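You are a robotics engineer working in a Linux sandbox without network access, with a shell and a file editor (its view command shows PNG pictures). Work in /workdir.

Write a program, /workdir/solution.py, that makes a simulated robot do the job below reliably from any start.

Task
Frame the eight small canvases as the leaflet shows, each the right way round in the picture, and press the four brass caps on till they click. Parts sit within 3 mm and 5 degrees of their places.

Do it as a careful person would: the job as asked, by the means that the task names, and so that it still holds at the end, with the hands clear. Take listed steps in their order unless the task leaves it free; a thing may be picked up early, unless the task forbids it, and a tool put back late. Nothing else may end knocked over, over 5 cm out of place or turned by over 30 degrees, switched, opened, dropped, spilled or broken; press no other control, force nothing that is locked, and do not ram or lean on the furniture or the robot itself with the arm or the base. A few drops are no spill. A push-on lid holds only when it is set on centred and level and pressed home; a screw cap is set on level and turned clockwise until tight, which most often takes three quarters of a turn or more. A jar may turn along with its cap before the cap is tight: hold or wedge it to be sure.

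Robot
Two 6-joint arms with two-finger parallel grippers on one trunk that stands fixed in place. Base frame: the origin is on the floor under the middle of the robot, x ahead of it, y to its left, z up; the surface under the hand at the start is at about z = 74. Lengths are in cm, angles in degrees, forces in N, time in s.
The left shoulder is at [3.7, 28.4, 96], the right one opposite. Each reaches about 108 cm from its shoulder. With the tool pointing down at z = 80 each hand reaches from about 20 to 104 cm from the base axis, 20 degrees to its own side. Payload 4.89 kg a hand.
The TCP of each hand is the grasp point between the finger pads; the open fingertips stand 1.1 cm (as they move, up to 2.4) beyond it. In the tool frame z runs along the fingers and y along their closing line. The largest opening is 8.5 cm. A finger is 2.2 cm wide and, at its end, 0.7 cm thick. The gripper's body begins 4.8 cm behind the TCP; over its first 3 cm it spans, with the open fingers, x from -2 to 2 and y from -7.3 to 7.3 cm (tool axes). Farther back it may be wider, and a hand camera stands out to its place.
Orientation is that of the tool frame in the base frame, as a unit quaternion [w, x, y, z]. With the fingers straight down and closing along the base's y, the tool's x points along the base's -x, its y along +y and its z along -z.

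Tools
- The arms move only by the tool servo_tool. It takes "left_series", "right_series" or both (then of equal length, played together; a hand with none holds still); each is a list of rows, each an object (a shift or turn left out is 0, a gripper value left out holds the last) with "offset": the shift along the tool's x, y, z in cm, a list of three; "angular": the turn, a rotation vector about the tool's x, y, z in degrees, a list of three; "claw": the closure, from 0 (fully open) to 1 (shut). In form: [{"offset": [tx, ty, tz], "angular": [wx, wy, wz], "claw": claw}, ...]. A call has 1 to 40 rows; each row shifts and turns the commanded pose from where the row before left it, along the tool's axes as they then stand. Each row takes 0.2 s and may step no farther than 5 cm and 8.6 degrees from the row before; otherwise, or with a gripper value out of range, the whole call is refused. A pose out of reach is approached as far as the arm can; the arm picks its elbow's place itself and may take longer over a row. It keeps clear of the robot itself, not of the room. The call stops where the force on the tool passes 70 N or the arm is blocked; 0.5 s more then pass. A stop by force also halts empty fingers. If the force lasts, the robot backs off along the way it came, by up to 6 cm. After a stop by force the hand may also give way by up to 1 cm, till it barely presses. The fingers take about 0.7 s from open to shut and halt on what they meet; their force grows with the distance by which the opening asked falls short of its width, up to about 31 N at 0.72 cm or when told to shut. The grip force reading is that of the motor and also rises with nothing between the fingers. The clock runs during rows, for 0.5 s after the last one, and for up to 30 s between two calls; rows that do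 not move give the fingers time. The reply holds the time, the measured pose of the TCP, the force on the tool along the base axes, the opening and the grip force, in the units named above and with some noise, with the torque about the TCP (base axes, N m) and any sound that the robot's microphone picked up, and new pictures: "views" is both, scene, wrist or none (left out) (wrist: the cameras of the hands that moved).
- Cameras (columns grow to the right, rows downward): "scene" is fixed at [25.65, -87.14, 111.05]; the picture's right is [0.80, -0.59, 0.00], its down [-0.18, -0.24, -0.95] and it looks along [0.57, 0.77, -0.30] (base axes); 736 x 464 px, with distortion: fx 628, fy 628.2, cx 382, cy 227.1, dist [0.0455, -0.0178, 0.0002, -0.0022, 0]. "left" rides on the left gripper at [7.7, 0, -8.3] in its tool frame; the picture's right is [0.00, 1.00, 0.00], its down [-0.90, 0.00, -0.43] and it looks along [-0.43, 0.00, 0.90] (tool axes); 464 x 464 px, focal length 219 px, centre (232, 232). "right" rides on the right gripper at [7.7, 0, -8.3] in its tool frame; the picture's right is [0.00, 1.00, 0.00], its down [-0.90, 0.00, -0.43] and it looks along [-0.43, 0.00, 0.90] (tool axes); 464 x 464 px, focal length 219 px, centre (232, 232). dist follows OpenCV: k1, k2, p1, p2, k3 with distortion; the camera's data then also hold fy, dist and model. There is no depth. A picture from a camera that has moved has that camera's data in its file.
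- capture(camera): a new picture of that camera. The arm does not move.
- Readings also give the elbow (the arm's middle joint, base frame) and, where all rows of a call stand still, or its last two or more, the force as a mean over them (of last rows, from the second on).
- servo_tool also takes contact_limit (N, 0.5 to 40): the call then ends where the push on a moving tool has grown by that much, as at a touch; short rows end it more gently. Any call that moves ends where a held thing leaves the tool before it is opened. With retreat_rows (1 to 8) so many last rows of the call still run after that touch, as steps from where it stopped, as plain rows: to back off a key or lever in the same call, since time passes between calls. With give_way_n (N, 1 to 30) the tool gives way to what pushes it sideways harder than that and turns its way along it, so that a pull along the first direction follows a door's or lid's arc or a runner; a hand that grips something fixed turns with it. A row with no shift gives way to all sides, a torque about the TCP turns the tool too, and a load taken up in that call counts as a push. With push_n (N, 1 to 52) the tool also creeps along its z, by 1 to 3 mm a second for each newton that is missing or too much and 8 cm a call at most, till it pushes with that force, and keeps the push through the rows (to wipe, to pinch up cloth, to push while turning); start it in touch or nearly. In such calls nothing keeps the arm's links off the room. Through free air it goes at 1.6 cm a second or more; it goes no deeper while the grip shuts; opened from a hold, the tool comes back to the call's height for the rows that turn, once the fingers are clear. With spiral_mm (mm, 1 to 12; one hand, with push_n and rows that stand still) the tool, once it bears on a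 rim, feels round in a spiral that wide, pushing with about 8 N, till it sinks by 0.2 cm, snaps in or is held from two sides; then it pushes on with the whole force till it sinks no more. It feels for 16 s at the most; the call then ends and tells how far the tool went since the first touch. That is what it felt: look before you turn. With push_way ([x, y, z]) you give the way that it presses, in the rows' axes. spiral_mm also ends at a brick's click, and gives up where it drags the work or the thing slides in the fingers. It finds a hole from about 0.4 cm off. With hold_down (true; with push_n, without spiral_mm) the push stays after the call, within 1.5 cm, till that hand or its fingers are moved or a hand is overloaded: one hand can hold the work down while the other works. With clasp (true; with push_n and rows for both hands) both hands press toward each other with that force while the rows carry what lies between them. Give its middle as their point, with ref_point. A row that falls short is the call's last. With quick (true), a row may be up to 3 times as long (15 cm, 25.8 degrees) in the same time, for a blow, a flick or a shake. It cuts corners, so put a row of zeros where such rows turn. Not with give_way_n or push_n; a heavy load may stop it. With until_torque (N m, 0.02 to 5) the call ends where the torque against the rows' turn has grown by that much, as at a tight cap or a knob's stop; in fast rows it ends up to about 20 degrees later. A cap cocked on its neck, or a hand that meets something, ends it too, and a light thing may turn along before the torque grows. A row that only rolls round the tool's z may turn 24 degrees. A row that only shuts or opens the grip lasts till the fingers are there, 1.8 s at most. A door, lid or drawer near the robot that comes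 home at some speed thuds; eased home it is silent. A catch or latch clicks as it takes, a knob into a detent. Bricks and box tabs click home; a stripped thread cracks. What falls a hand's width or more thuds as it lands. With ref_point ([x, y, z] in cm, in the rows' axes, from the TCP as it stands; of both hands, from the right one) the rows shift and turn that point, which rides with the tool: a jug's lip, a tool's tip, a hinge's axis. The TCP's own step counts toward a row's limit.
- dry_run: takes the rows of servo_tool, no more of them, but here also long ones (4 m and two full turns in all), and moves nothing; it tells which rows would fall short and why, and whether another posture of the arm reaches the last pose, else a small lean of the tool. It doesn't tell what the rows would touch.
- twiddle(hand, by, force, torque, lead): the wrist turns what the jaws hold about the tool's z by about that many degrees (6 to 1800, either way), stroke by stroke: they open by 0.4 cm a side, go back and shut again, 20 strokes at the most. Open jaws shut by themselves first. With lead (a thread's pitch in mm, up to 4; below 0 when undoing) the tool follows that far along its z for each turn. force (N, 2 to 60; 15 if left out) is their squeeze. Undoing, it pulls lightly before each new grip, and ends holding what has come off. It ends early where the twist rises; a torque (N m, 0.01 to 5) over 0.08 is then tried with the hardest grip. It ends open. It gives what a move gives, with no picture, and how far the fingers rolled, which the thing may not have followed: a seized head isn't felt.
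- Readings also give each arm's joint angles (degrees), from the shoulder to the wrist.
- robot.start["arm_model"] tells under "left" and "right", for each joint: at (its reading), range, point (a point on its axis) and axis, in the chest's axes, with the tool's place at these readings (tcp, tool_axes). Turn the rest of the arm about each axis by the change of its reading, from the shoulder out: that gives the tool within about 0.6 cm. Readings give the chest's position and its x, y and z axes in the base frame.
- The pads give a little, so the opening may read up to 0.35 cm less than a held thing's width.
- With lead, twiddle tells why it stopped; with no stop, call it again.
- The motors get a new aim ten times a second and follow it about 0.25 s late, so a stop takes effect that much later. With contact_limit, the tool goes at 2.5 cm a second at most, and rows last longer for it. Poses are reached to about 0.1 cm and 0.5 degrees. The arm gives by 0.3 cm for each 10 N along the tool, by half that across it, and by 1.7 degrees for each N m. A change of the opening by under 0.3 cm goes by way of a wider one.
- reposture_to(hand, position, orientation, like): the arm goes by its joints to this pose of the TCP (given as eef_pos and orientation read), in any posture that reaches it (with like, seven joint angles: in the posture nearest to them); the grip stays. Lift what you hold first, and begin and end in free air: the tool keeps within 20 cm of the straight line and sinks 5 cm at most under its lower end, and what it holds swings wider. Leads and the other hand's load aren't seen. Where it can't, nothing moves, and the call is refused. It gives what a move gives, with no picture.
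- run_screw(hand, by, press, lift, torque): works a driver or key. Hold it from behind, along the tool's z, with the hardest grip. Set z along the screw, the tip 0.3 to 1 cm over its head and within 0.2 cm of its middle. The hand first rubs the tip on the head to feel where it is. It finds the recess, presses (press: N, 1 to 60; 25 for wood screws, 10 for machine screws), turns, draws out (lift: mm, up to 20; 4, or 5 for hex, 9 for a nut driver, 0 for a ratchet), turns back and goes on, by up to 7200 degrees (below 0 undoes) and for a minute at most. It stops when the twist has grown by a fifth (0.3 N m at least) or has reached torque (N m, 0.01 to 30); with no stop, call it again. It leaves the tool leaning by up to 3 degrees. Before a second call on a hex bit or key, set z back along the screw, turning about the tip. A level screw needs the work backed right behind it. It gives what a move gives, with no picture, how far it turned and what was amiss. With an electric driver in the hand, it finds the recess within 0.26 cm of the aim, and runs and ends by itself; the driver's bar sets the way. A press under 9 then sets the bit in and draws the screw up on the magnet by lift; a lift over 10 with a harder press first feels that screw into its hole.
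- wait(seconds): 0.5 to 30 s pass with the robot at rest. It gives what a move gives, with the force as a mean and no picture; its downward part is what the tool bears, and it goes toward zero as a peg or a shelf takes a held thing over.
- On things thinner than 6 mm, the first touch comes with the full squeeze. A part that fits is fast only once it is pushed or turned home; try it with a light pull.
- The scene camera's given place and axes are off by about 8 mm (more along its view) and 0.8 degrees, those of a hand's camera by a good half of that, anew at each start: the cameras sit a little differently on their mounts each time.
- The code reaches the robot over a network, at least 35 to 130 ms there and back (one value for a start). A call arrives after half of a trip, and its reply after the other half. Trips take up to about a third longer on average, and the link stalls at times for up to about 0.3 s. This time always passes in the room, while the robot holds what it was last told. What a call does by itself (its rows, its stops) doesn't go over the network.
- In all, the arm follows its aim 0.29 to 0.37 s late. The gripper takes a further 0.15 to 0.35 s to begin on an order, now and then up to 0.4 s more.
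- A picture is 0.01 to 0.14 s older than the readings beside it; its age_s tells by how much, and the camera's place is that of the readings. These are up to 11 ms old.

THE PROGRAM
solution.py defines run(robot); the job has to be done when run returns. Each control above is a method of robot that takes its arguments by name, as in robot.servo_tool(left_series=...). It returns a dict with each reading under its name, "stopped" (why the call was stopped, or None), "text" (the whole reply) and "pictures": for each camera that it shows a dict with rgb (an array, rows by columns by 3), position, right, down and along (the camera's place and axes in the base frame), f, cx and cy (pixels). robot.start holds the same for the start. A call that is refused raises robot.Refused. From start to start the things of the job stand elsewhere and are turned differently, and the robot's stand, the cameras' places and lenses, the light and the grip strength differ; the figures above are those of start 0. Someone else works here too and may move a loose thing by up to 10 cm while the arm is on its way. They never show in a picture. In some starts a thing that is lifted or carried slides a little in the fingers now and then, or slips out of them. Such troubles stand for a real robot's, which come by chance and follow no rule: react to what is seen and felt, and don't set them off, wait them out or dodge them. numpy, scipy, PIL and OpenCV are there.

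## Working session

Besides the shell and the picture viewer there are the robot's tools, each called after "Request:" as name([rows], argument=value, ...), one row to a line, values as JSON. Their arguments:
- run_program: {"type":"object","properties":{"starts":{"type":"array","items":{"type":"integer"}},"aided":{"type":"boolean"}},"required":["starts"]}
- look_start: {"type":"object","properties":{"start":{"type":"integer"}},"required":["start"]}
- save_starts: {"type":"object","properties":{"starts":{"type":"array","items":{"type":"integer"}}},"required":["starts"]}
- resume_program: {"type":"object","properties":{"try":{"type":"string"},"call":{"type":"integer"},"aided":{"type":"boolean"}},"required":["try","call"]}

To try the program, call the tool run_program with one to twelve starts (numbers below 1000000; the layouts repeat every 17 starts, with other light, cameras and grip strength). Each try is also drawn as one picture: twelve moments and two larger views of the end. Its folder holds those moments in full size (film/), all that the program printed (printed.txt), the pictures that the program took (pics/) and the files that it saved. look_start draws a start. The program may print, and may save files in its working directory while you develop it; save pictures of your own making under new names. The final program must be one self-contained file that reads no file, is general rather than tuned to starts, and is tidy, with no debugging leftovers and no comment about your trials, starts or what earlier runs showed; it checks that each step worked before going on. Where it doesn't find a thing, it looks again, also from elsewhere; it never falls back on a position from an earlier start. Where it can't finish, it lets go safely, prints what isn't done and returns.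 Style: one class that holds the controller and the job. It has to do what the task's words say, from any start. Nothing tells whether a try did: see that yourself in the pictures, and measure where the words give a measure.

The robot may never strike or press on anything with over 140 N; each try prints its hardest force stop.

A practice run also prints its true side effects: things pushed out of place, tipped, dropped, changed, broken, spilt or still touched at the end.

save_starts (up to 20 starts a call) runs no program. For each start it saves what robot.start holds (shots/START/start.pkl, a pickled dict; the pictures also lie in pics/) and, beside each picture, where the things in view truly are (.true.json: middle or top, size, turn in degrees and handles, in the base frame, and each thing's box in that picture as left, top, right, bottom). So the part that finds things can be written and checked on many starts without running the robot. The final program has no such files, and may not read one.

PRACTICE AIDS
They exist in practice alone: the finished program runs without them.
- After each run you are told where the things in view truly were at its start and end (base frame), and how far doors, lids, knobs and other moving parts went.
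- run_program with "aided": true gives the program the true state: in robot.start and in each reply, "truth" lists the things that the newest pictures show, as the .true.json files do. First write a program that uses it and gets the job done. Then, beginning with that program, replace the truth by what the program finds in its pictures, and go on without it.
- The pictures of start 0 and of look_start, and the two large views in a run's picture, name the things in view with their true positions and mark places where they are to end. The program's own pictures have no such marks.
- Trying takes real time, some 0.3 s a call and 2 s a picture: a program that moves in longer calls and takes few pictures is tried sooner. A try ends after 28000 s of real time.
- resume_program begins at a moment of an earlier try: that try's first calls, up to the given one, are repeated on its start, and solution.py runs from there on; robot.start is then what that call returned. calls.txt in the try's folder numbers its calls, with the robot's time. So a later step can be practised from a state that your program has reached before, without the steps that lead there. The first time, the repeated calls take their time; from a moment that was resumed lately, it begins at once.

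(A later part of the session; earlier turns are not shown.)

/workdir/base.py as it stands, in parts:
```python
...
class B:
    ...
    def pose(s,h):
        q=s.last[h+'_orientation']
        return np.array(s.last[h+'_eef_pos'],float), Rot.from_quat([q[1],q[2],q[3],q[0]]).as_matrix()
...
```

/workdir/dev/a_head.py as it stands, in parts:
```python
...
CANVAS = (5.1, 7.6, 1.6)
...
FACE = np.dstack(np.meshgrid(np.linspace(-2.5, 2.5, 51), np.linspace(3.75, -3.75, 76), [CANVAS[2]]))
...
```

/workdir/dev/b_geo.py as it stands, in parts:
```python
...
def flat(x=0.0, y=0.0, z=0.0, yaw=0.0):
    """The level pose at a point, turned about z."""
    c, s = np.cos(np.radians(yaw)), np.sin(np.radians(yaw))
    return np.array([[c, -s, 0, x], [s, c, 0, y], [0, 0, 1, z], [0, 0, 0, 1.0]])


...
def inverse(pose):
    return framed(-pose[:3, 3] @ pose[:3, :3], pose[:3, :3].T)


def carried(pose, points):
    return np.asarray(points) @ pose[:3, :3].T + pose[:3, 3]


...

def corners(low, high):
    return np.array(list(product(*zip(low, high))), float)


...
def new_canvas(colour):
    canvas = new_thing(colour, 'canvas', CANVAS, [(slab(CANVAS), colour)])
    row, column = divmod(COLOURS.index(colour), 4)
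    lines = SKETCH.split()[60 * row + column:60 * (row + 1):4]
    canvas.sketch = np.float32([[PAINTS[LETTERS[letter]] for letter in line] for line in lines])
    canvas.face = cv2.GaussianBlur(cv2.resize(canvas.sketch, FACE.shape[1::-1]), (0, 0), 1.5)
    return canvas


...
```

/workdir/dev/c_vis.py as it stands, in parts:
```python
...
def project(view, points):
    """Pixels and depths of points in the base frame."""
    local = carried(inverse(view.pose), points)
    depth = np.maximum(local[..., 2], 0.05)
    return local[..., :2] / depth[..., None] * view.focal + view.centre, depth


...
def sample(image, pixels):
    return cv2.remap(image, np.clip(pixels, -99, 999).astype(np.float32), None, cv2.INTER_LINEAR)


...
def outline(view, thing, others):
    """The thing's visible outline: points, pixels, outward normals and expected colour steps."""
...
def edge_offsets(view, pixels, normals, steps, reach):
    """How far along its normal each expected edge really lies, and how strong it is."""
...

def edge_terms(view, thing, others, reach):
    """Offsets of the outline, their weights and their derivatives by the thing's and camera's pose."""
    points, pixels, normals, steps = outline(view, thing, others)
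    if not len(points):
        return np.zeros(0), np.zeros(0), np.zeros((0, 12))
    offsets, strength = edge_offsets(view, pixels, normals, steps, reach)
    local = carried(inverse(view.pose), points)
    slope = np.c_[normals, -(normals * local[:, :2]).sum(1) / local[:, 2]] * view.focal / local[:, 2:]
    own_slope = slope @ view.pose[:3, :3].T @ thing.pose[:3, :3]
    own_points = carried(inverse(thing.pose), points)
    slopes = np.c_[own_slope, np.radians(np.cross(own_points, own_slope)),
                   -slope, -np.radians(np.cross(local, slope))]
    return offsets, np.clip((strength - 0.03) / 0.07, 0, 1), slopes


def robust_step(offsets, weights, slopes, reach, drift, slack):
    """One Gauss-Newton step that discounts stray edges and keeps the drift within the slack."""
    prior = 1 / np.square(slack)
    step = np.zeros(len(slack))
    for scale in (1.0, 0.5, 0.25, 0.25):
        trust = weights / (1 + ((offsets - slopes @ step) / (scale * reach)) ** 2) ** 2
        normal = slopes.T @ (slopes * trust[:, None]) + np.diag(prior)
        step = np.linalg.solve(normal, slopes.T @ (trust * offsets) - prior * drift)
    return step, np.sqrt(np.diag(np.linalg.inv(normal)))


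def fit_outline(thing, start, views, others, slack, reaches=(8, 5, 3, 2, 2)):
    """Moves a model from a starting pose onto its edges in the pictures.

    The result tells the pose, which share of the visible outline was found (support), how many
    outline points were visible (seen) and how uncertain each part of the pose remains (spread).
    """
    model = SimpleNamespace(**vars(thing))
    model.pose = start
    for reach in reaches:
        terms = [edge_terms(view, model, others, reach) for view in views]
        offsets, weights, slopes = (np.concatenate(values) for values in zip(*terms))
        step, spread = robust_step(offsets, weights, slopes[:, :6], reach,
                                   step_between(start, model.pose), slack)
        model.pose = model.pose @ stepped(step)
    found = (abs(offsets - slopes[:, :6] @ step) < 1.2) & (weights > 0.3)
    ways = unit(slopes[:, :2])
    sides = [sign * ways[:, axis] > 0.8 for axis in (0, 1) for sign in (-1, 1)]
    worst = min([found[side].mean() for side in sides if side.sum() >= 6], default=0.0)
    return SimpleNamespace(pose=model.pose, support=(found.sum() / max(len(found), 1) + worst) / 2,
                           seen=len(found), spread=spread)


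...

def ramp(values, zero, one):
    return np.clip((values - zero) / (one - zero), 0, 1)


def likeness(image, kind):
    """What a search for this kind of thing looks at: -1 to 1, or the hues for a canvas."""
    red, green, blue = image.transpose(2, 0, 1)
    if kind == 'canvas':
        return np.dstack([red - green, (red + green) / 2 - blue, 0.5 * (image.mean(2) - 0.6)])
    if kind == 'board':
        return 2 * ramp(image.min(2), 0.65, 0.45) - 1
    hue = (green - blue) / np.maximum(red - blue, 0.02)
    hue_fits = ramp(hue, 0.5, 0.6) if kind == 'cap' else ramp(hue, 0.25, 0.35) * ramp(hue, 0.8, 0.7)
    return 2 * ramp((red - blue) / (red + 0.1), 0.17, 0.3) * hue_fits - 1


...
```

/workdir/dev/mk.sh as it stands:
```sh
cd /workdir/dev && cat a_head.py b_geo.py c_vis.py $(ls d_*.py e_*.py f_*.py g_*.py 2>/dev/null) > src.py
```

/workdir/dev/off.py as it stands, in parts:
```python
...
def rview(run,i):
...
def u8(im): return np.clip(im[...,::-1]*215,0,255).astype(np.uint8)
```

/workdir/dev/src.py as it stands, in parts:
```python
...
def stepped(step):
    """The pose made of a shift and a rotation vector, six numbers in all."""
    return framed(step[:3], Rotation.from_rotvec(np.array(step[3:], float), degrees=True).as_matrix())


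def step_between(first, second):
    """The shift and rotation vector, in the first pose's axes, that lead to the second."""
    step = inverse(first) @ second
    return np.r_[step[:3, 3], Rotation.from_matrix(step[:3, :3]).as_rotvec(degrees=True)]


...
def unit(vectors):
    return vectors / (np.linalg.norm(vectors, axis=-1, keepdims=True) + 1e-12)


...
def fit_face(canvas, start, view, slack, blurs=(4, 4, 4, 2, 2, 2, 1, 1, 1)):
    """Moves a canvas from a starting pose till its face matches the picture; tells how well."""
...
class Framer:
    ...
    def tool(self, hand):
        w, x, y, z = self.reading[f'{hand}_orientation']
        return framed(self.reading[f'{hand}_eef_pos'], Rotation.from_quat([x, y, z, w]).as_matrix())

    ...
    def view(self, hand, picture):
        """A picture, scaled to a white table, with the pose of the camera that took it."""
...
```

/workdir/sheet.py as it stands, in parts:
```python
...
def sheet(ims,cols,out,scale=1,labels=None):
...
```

View /workdir/v/lay.png

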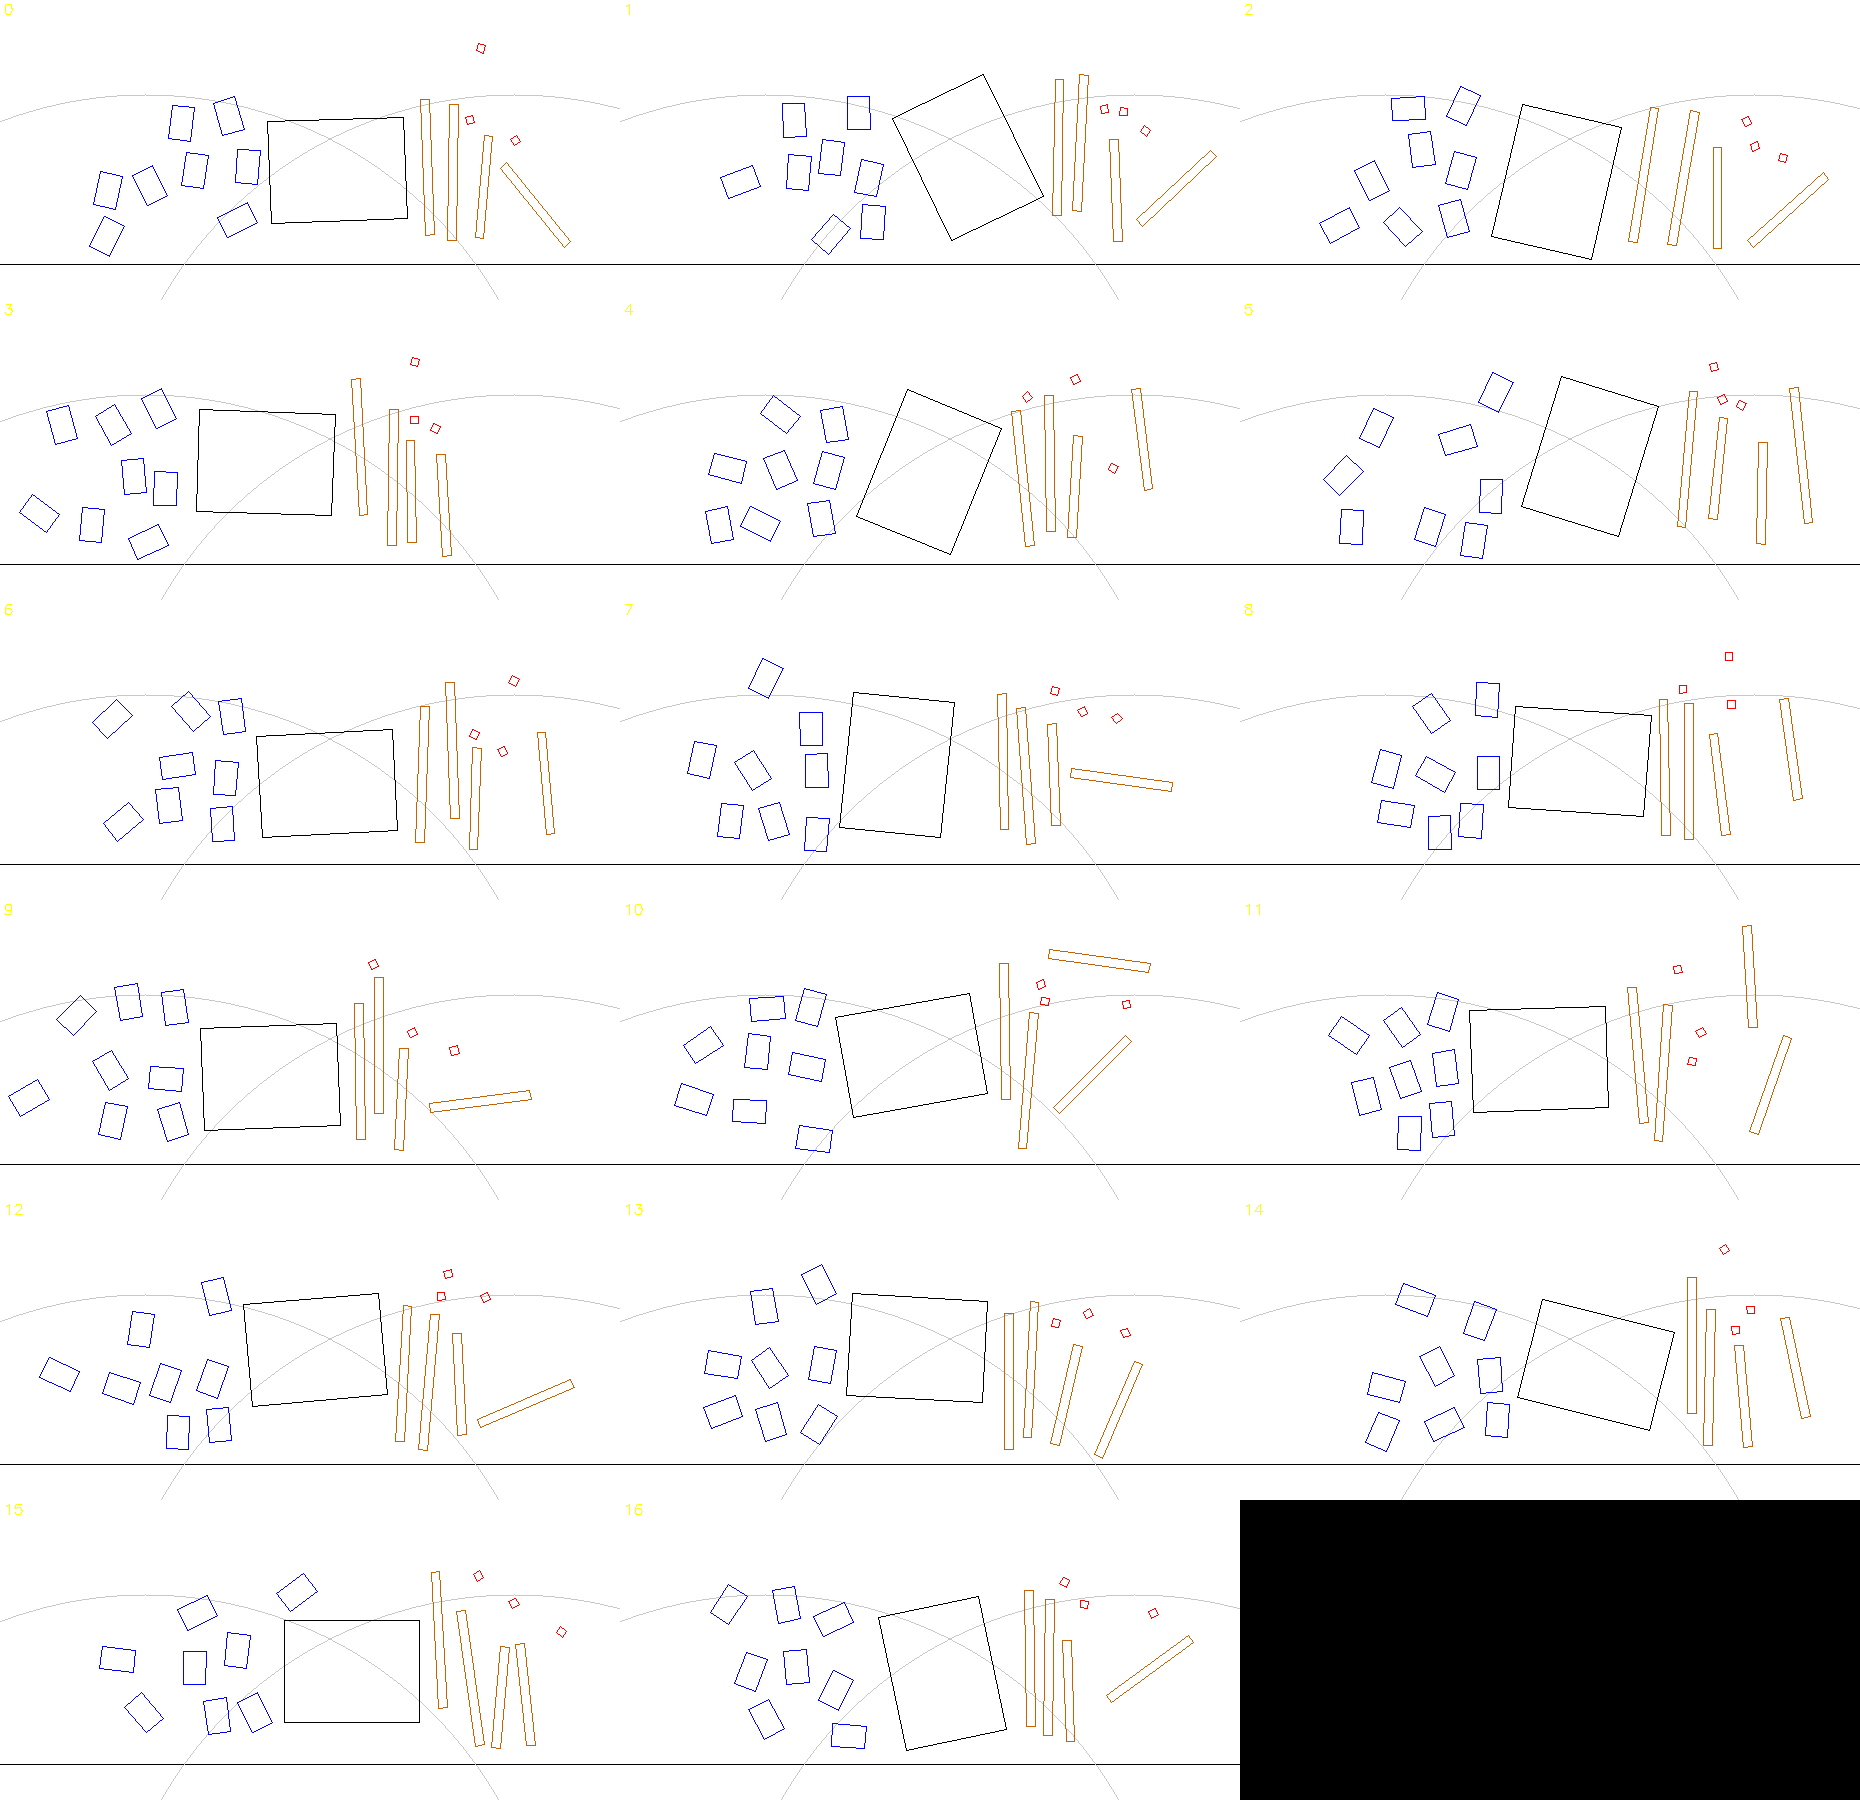

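```bash
cd /workdir/dev; python3 - <<'E'
from off import *
vs=[rview('010',i) for i in (50,51,52,55)]
sheet([u8(v.image) for v in vs],2,'/workdir/v/a.png',1.6,[50,51,52,55])
E
cat /workdir/sheet.py
```

```text
import sys,cv2,numpy as np
def sheet(ims,cols,out,scale=1,labels=None):
    ims=[cv2.resize(i,None,fx=scale,fy=scale,interpolation=cv2.INTER_CUBIC if scale>1 else cv2.INTER_AREA) if scale!=1 else i.copy() for i in ims]
    h=max(i.shape[0] for i in ims); w=max(i.shape[1] for i in ims)
    rows=(len(ims)+cols-1)//cols
    o=np.zeros((rows*h,cols*w,3),np.uint8)
    for k,i in enumerate(ims):
        if i.ndim==2: i=np.dstack([i]*3)
        i=np.ascontiguousarray(i)
        if labels: cv2.putText(i,str(labels[k]),(3,14),0,0.5,(0,255,255),1)
        o[k//cols*h:k//cols*h+i.shape[0],k%cols*w:k%cols*w+i.shape[1]]=i
    cv2.imwrite(out,o)
if __name__=='__main__':
    f=sys.argv[4:]
    sheet([cv2.imread(x) for x in f],int(sys.argv[2]),sys.argv[1],float(sys.argv[3]),[x.split('/')[-1][:-4] for x in f])
```

View /workdir/v/a.png

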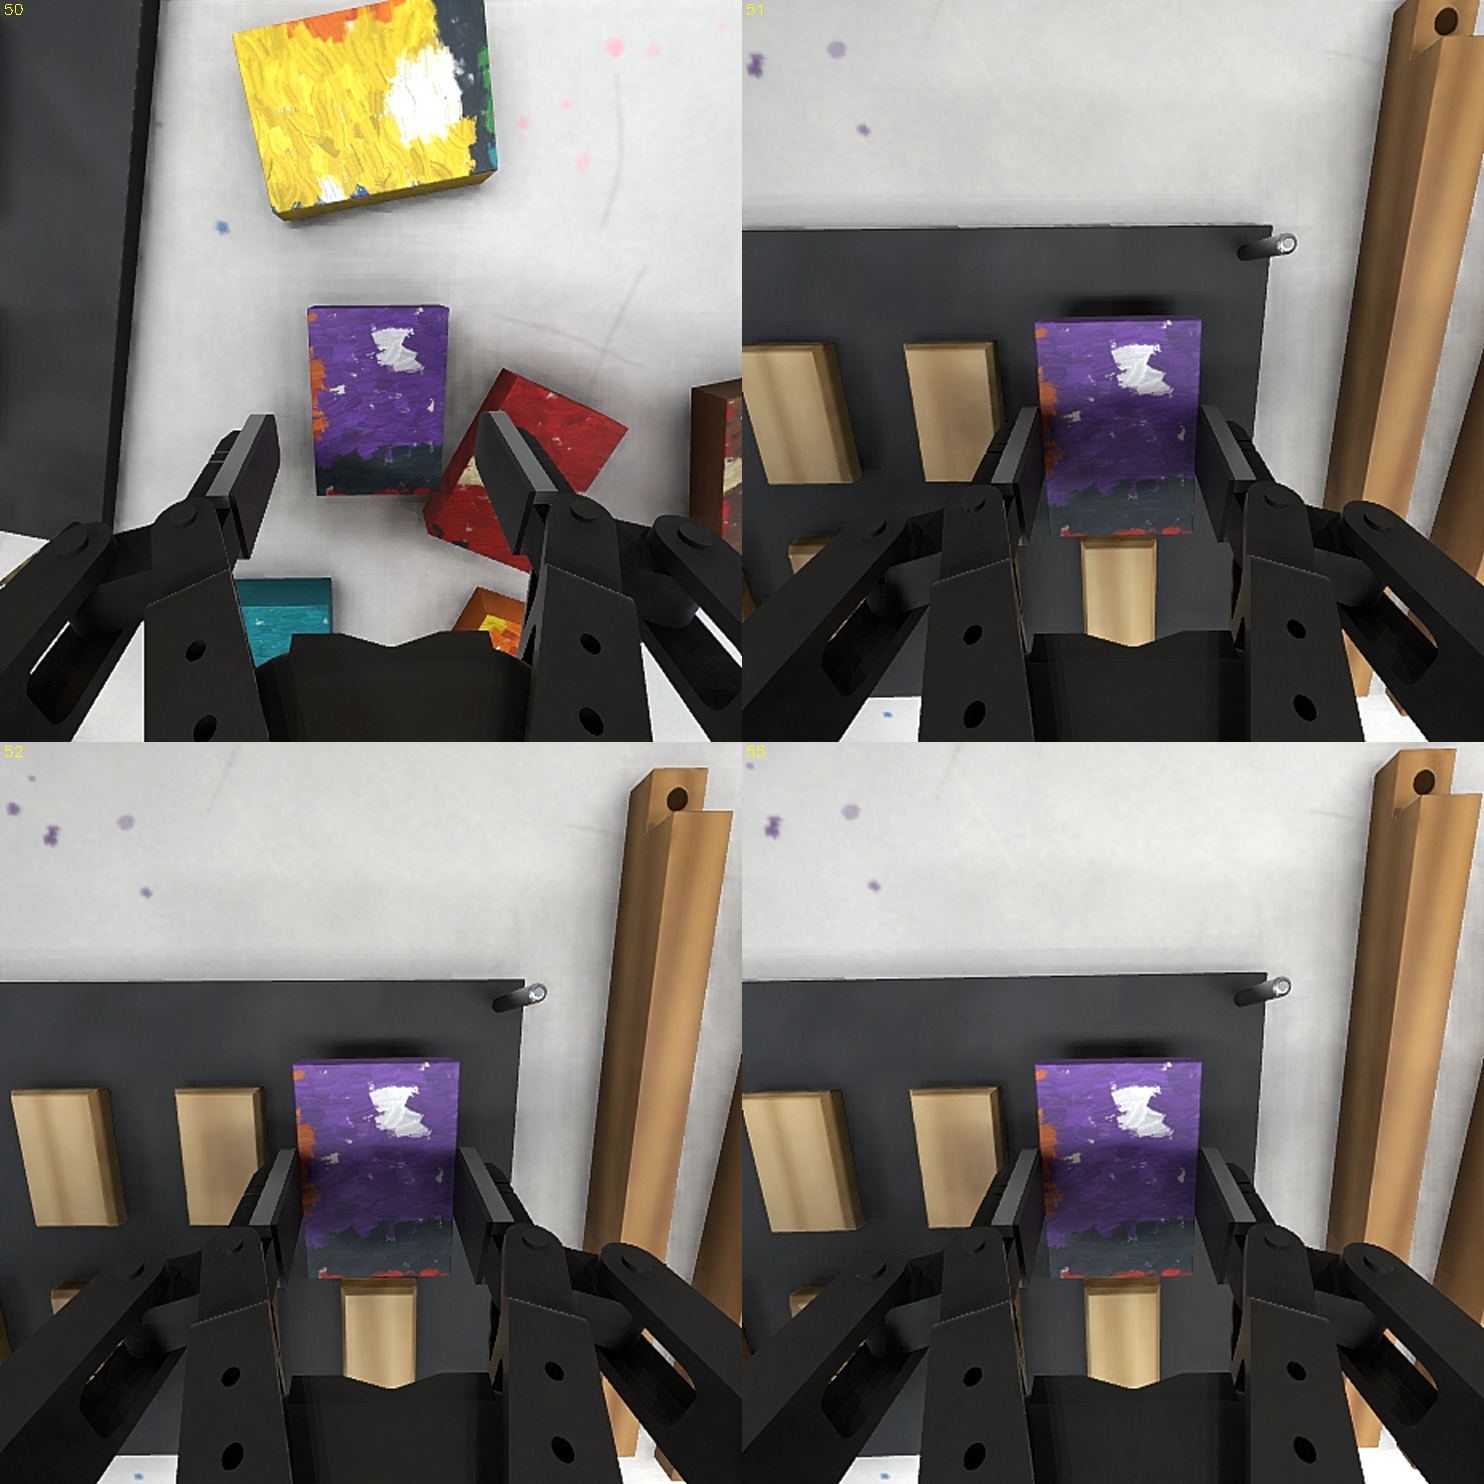

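```bash
cd /workdir/dev; cat > t_face.py <<'E'
from off import *
import src
def pattern2(face, clear, blur, hp=2.5, norm=True):
    def smooth(values, width):
        total = cv2.GaussianBlur(values * clear[..., None], (0, 0), width)
        return total / (cv2.GaussianBlur(clear, (0, 0), width)[..., None] + 1e-6)
    logs = np.log(face + 0.15)
    if mode=='chroma': logs=logs-0.7*logs.mean(2,keepdims=True)
    d=smooth(logs, blur) - smooth(logs, hp*blur)
    if norm: d=d/np.sqrt(smooth(np.square(d).mean(2,keepdims=True).repeat(3,2),4*blur)+0.02**2)
    return unit((d * clear[..., None]).ravel())
rng=np.random.default_rng(0)
v0=rview('010',51); seat=v0.held[1]
slack=np.array([.05,.5,.5,5,.3,.3])
for mode in('rgb','chroma'):
  for hp,norm in((2.5,False),(2.5,True),(4,True)):
    src.pattern=lambda f,c,b:pattern2(f,c,b,hp,norm)
    print(mode,hp,norm)
    for i in (51,52,55,58):
        v=rview('010',i); true=v.tool@seat
        r=src.fit_face(v0.hp,true,v,slack,(1,1,1,1,1,1)); out=[step_between(true,r.pose).round(2),round(r.support,2)]
        ok=0
        for k in range(10):
            st=true@stepped(rng.uniform(-1,1,6)*[0,.5,.5,6,0,0])
            r2=src.fit_face(v0.hp,st,v,slack,(3,3,3,2,2,2,1,1,1,1,1)); e=step_between(r.pose,r2.pose); ok+=abs(e[:3]).max()<.06 and abs(e[3])<.7
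        print('  ',i,*out,ok)
E
python3 t_face.py
```

```text
rgb 2.5 False
   51 [0.02 0.03 0.01 0.27 0.06 0.66] 0.93 3
   52 [ 0.02  0.04  0.03  0.41 -0.03  0.63] 0.91 1
   55 [ 0.02  0.05  0.03  0.52 -0.03  0.62] 0.92 2
   58 [ 0.02  0.07  0.04  0.74 -0.03  0.61] 0.92 4
rgb 2.5 True
   51 [ 0.03  0.05  0.04  0.38 -0.12  0.74] 0.91 1
   52 [ 0.03  0.05  0.05  0.44 -0.04  0.66] 0.89 2
   55 [0.03 0.06 0.05 0.53 0.02 0.66] 0.89 1
   58 [ 0.03  0.07  0.04  0.56 -0.12  0.63] 0.9 0
rgb 4 True
   51 [ 0.02  0.04  0.04  0.14 -0.    0.67] 0.86 0
   52 [0.03 0.04 0.05 0.06 0.06 0.58] 0.82 1
   55 [0.03 0.05 0.05 0.27 0.06 0.61] 0.83 1
   58 [ 0.03  0.06  0.04  0.44 -0.04  0.61] 0.84 1
chroma 2.5 False
   51 [0.02 0.05 0.05 0.53 0.11 0.6 ] 0.96 3
   52 [0.02 0.06 0.06 0.64 0.08 0.56] 0.96 2
   55 [0.02 0.07 0.07 0.75 0.07 0.52] 0.96 1
   58 [0.02 0.09 0.07 0.82 0.1  0.49] 0.96 2
chroma 2.5 True
   51 [0.02 0.05 0.05 0.35 0.01 0.67] 0.95 3
   52 [0.02 0.06 0.06 0.49 0.   0.61] 0.94 4
   55 [0.02 0.06 0.06 0.56 0.01 0.58] 0.95 3
   58 [ 0.02  0.07  0.05  0.49 -0.    0.54] 0.95 0
chroma 4 True
   51 [0.02 0.04 0.05 0.2  0.04 0.6 ] 0.93 4
   52 [0.02 0.03 0.04 0.09 0.   0.53] 0.91 1
   55 [ 0.02  0.05  0.05  0.33 -0.01  0.51] 0.92 0
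   58 [0.02 0.07 0.05 0.44 0.01 0.49] 0.92 0
```

```bash
cd /workdir/dev; python3 - <<'E'
import re
s=open('c_vis.py').read()
a=s.index('def edge_terms'); b=s.index('def robust_step')
s=s[:a]+'''def pixel_slopes(view, pose, points, normals):
    """How a thing's points move along normals in the picture with its pose and the camera's."""
    local = carried(inverse(view.pose), points)
    slope = np.c_[normals, -(normals * local[:, :2]).sum(1) / local[:, 2]] * view.focal / local[:, 2:]
    own_slope = slope @ view.pose[:3, :3].T @ pose[:3, :3]
    return np.c_[own_slope, np.radians(np.cross(carried(inverse(pose), points), own_slope)),
                 -slope, -np.radians(np.cross(local, slope))]


def edge_terms(view, thing, others, reach):
    """Offsets of a thing's outline in a picture, with their weights and slopes."""
    points, pixels, normals, steps = outline(view, thing, others)
    if not len(points):
        return np.zeros(0), np.zeros(0), np.zeros((0, 12))
    offsets, strength = edge_offsets(view, pixels, normals, steps, reach)
    return offsets, ramp(strength, 0.03, 0.1), pixel_slopes(view, thing.pose, points, normals)


def face_points(cells):
    """The points of a canvas's face at (column, row) of a grid of 1 mm cells."""
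    return np.insert((cells - (25, 37.5)) * (0.1, -0.1), 2, CANVAS[2], axis=-1)


def face_seen(view, pose, margin=0):
    """A canvas's face as the picture shows it at this pose, and where it is in clear view."""
    cells = np.dstack(np.meshgrid(np.arange(-margin, 51.0 + margin), np.arange(-margin, 76.0 + margin)))
    pixels = project(view, carried(pose, face_points(cells)))[0]
    return np.log(np.maximum(sample(view.image, pixels), 0) + 0.15), sample(view.clear, pixels) > 0.99


def brush_terms(view, canvas, others, reach):
    """Offsets of patches of a canvas's known brushwork in a picture, with weights and slopes."""
    reach = int(reach)
    (known, known_clear), (seen, clear) = canvas.face, face_seen(view, canvas.pose, reach)
    known, seen = (face - cv2.GaussianBlur(face, (0, 0), 2.5) for face in (known, seen))
    cells, shifts, scores = [], [], []
    for row, column in product(range(3, 61, 7), range(3, 36, 8)):
        patch = np.s_[row:row + 13, column:column + 13]
        if known_clear[patch].all() and clear[reach:, reach:][patch].all():
            around = seen[row:row + 13 + 2 * reach, column:column + 13 + 2 * reach]
            match = cv2.matchTemplate(around, known[patch], cv2.TM_CCOEFF_NORMED)
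            _, score, _, peak = cv2.minMaxLoc(cv2.resize(match, None, fx=5, fy=5, interpolation=cv2.INTER_LANCZOS4))
            cells.append((column + 6, row + 6))
            shifts.append((np.array(peak) - 2) / 5 - reach)
            scores.append(score)
    cells, shifts = np.reshape(cells, (-1, 2)), np.reshape(shifts, (-1, 2))
    points, found = (carried(canvas.pose, face_points(where)) for where in (cells, cells + shifts))
    offsets = project(view, found)[0] - project(view, points)[0]
    slopes = pixel_slopes(view, canvas.pose, points.repeat(2, 0), np.tile(np.eye(2), (len(points), 1)))
    return offsets.ravel(), ramp(np.repeat(scores, 2), 0.4, 0.7), slopes


'''+s[b:]
a=s.index('def fit_outline'); b=s.index('def ramp')
s=s[:a]+'''def fit_model(thing, start, views, others, slack, reaches, terms_of=edge_terms):
    """Moves a model from a starting pose till it matches the pictures.

    The result tells the pose, which share of what should be visible was found (support), how
    many points should be visible (seen) and how uncertain the pose remains (spread).
    """
    model = SimpleNamespace(**vars(thing))
    model.pose = start
    for reach in reaches:
        terms = [terms_of(view, model, others, reach) for view in views]
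        offsets, weights, slopes = (np.concatenate(values) for values in zip(*terms))
        step, spread = robust_step(offsets, weights, slopes[:, :6], reach,
                                   step_between(start, model.pose), slack)
        model.pose = model.pose @ stepped(step)
    found = (abs(offsets - slopes[:, :6] @ step) < 1.2) & (weights > 0.3)
    ways = unit(slopes[:, :2])
    sides = [sign * ways[:, axis] > 0.8 for axis in (0, 1) for sign in (-1, 1)]
    worst = min([found[side].mean() for side in sides if side.sum() >= 6], default=0.0)
    return SimpleNamespace(pose=model.pose, support=(found.sum() / max(len(found), 1) + worst) / 2,
                           seen=len(found), spread=spread)


def resemblance(canvas, pose, view):
    """How well the face seen at a pose matches the canvas's share of the sketch, up to 1."""
    face, clear = face_seen(view, pose)
    clear = np.pad(np.float32(clear[2:-2, 2:-2]), 2)[..., None]

    def pattern(logs):
        fine, coarse = (cv2.GaussianBlur(logs * clear, (0, 0), width)
                        / (cv2.GaussianBlur(clear, (0, 0), width)[..., None] + 1e-6) for width in (2.5, 12))
        return unit(((fine - coarse) * clear).ravel())

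    return pattern(face) @ pattern(np.log(cv2.resize(canvas.sketch, face.shape[1::-1]) + 0.15))


'''+s[b:]
a=s.index('def ramp'); b=s.index('def likeness')
s=s[:a]+s[b:]
open('c_vis.py','w').write(s)
s=open('b_geo.py').read()
s=s.replace('''def corners(low''','''def ramp(values, zero, one):
    return np.clip((values - zero) / (one - zero), 0, 1)


def corners(low''')
s=s.replace("    canvas.face = cv2.GaussianBlur(cv2.resize(canvas.sketch, FACE.shape[1::-1]), (0, 0), 1.5)\n","")
open('b_geo.py','w').write(s)
s=open('a_head.py').read()
s=re.sub(r"FACE = .*\n","",s)
open('a_head.py','w').write(s)
E
sh mk.sh; cat > t_face.py <<'E'
from off import *
rng=np.random.default_rng(0)
v0=rview('010',51); seat=v0.held[1]; c=v0.hp
p=rview('010',50); c.face=face_seen(p,[o for o in p.objs if o.name=='purple'][0].pose)
slack=np.array([.2,.8,.8,8,1,1])
for i in (51,52,55,58):
    v=rview('010',i); true=v.tool@seat; t=time.time()
    r=fit_model(c,true,[v],[],slack,(12,6,3,2),brush_terms); out=[step_between(true,r.pose).round(2),round(r.support,2),r.seen,r.spread.round(2),round(time.time()-t,2)]
    ok=0
    for k in range(20):
        st=true@stepped(rng.uniform(-1,1,6)*[0,.8,.8,10,0,0])
        r2=fit_model(c,st,[v],[],slack,(12,6,3,2),brush_terms); e=step_between(r.pose,r2.pose); ok+=abs(e[:3]).max()<.06 and abs(e[3])<.7
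    print('  ',i,*out,ok,resemblance(c,true,v),resemblance(c,true@flat(yaw=180),v))
E
python3 t_face.py
```

```text
   51 [ 0.01  0.03 -0.01  0.03  0.06  0.68] 1.0 82 [0.02 0.05 0.07 0.94 0.76 0.24] 0.15 18 0.60390043 -0.12398626
   52 [ 0.01  0.04 -0.01  0.08  0.07  0.67] 1.0 82 [0.02 0.05 0.07 0.96 0.76 0.24] 0.11 18 0.6049147 -0.12994346
   55 [ 0.01  0.04 -0.01  0.07  0.06  0.6 ] 1.0 80 [0.02 0.05 0.07 0.96 0.76 0.23] 0.12 18 0.6011125 -0.13088073
   58 [ 0.01  0.05 -0.02 -0.06  0.04  0.54] 1.0 80 [0.02 0.05 0.07 0.99 0.77 0.24] 0.1 16 0.5997548 -0.13042441
```

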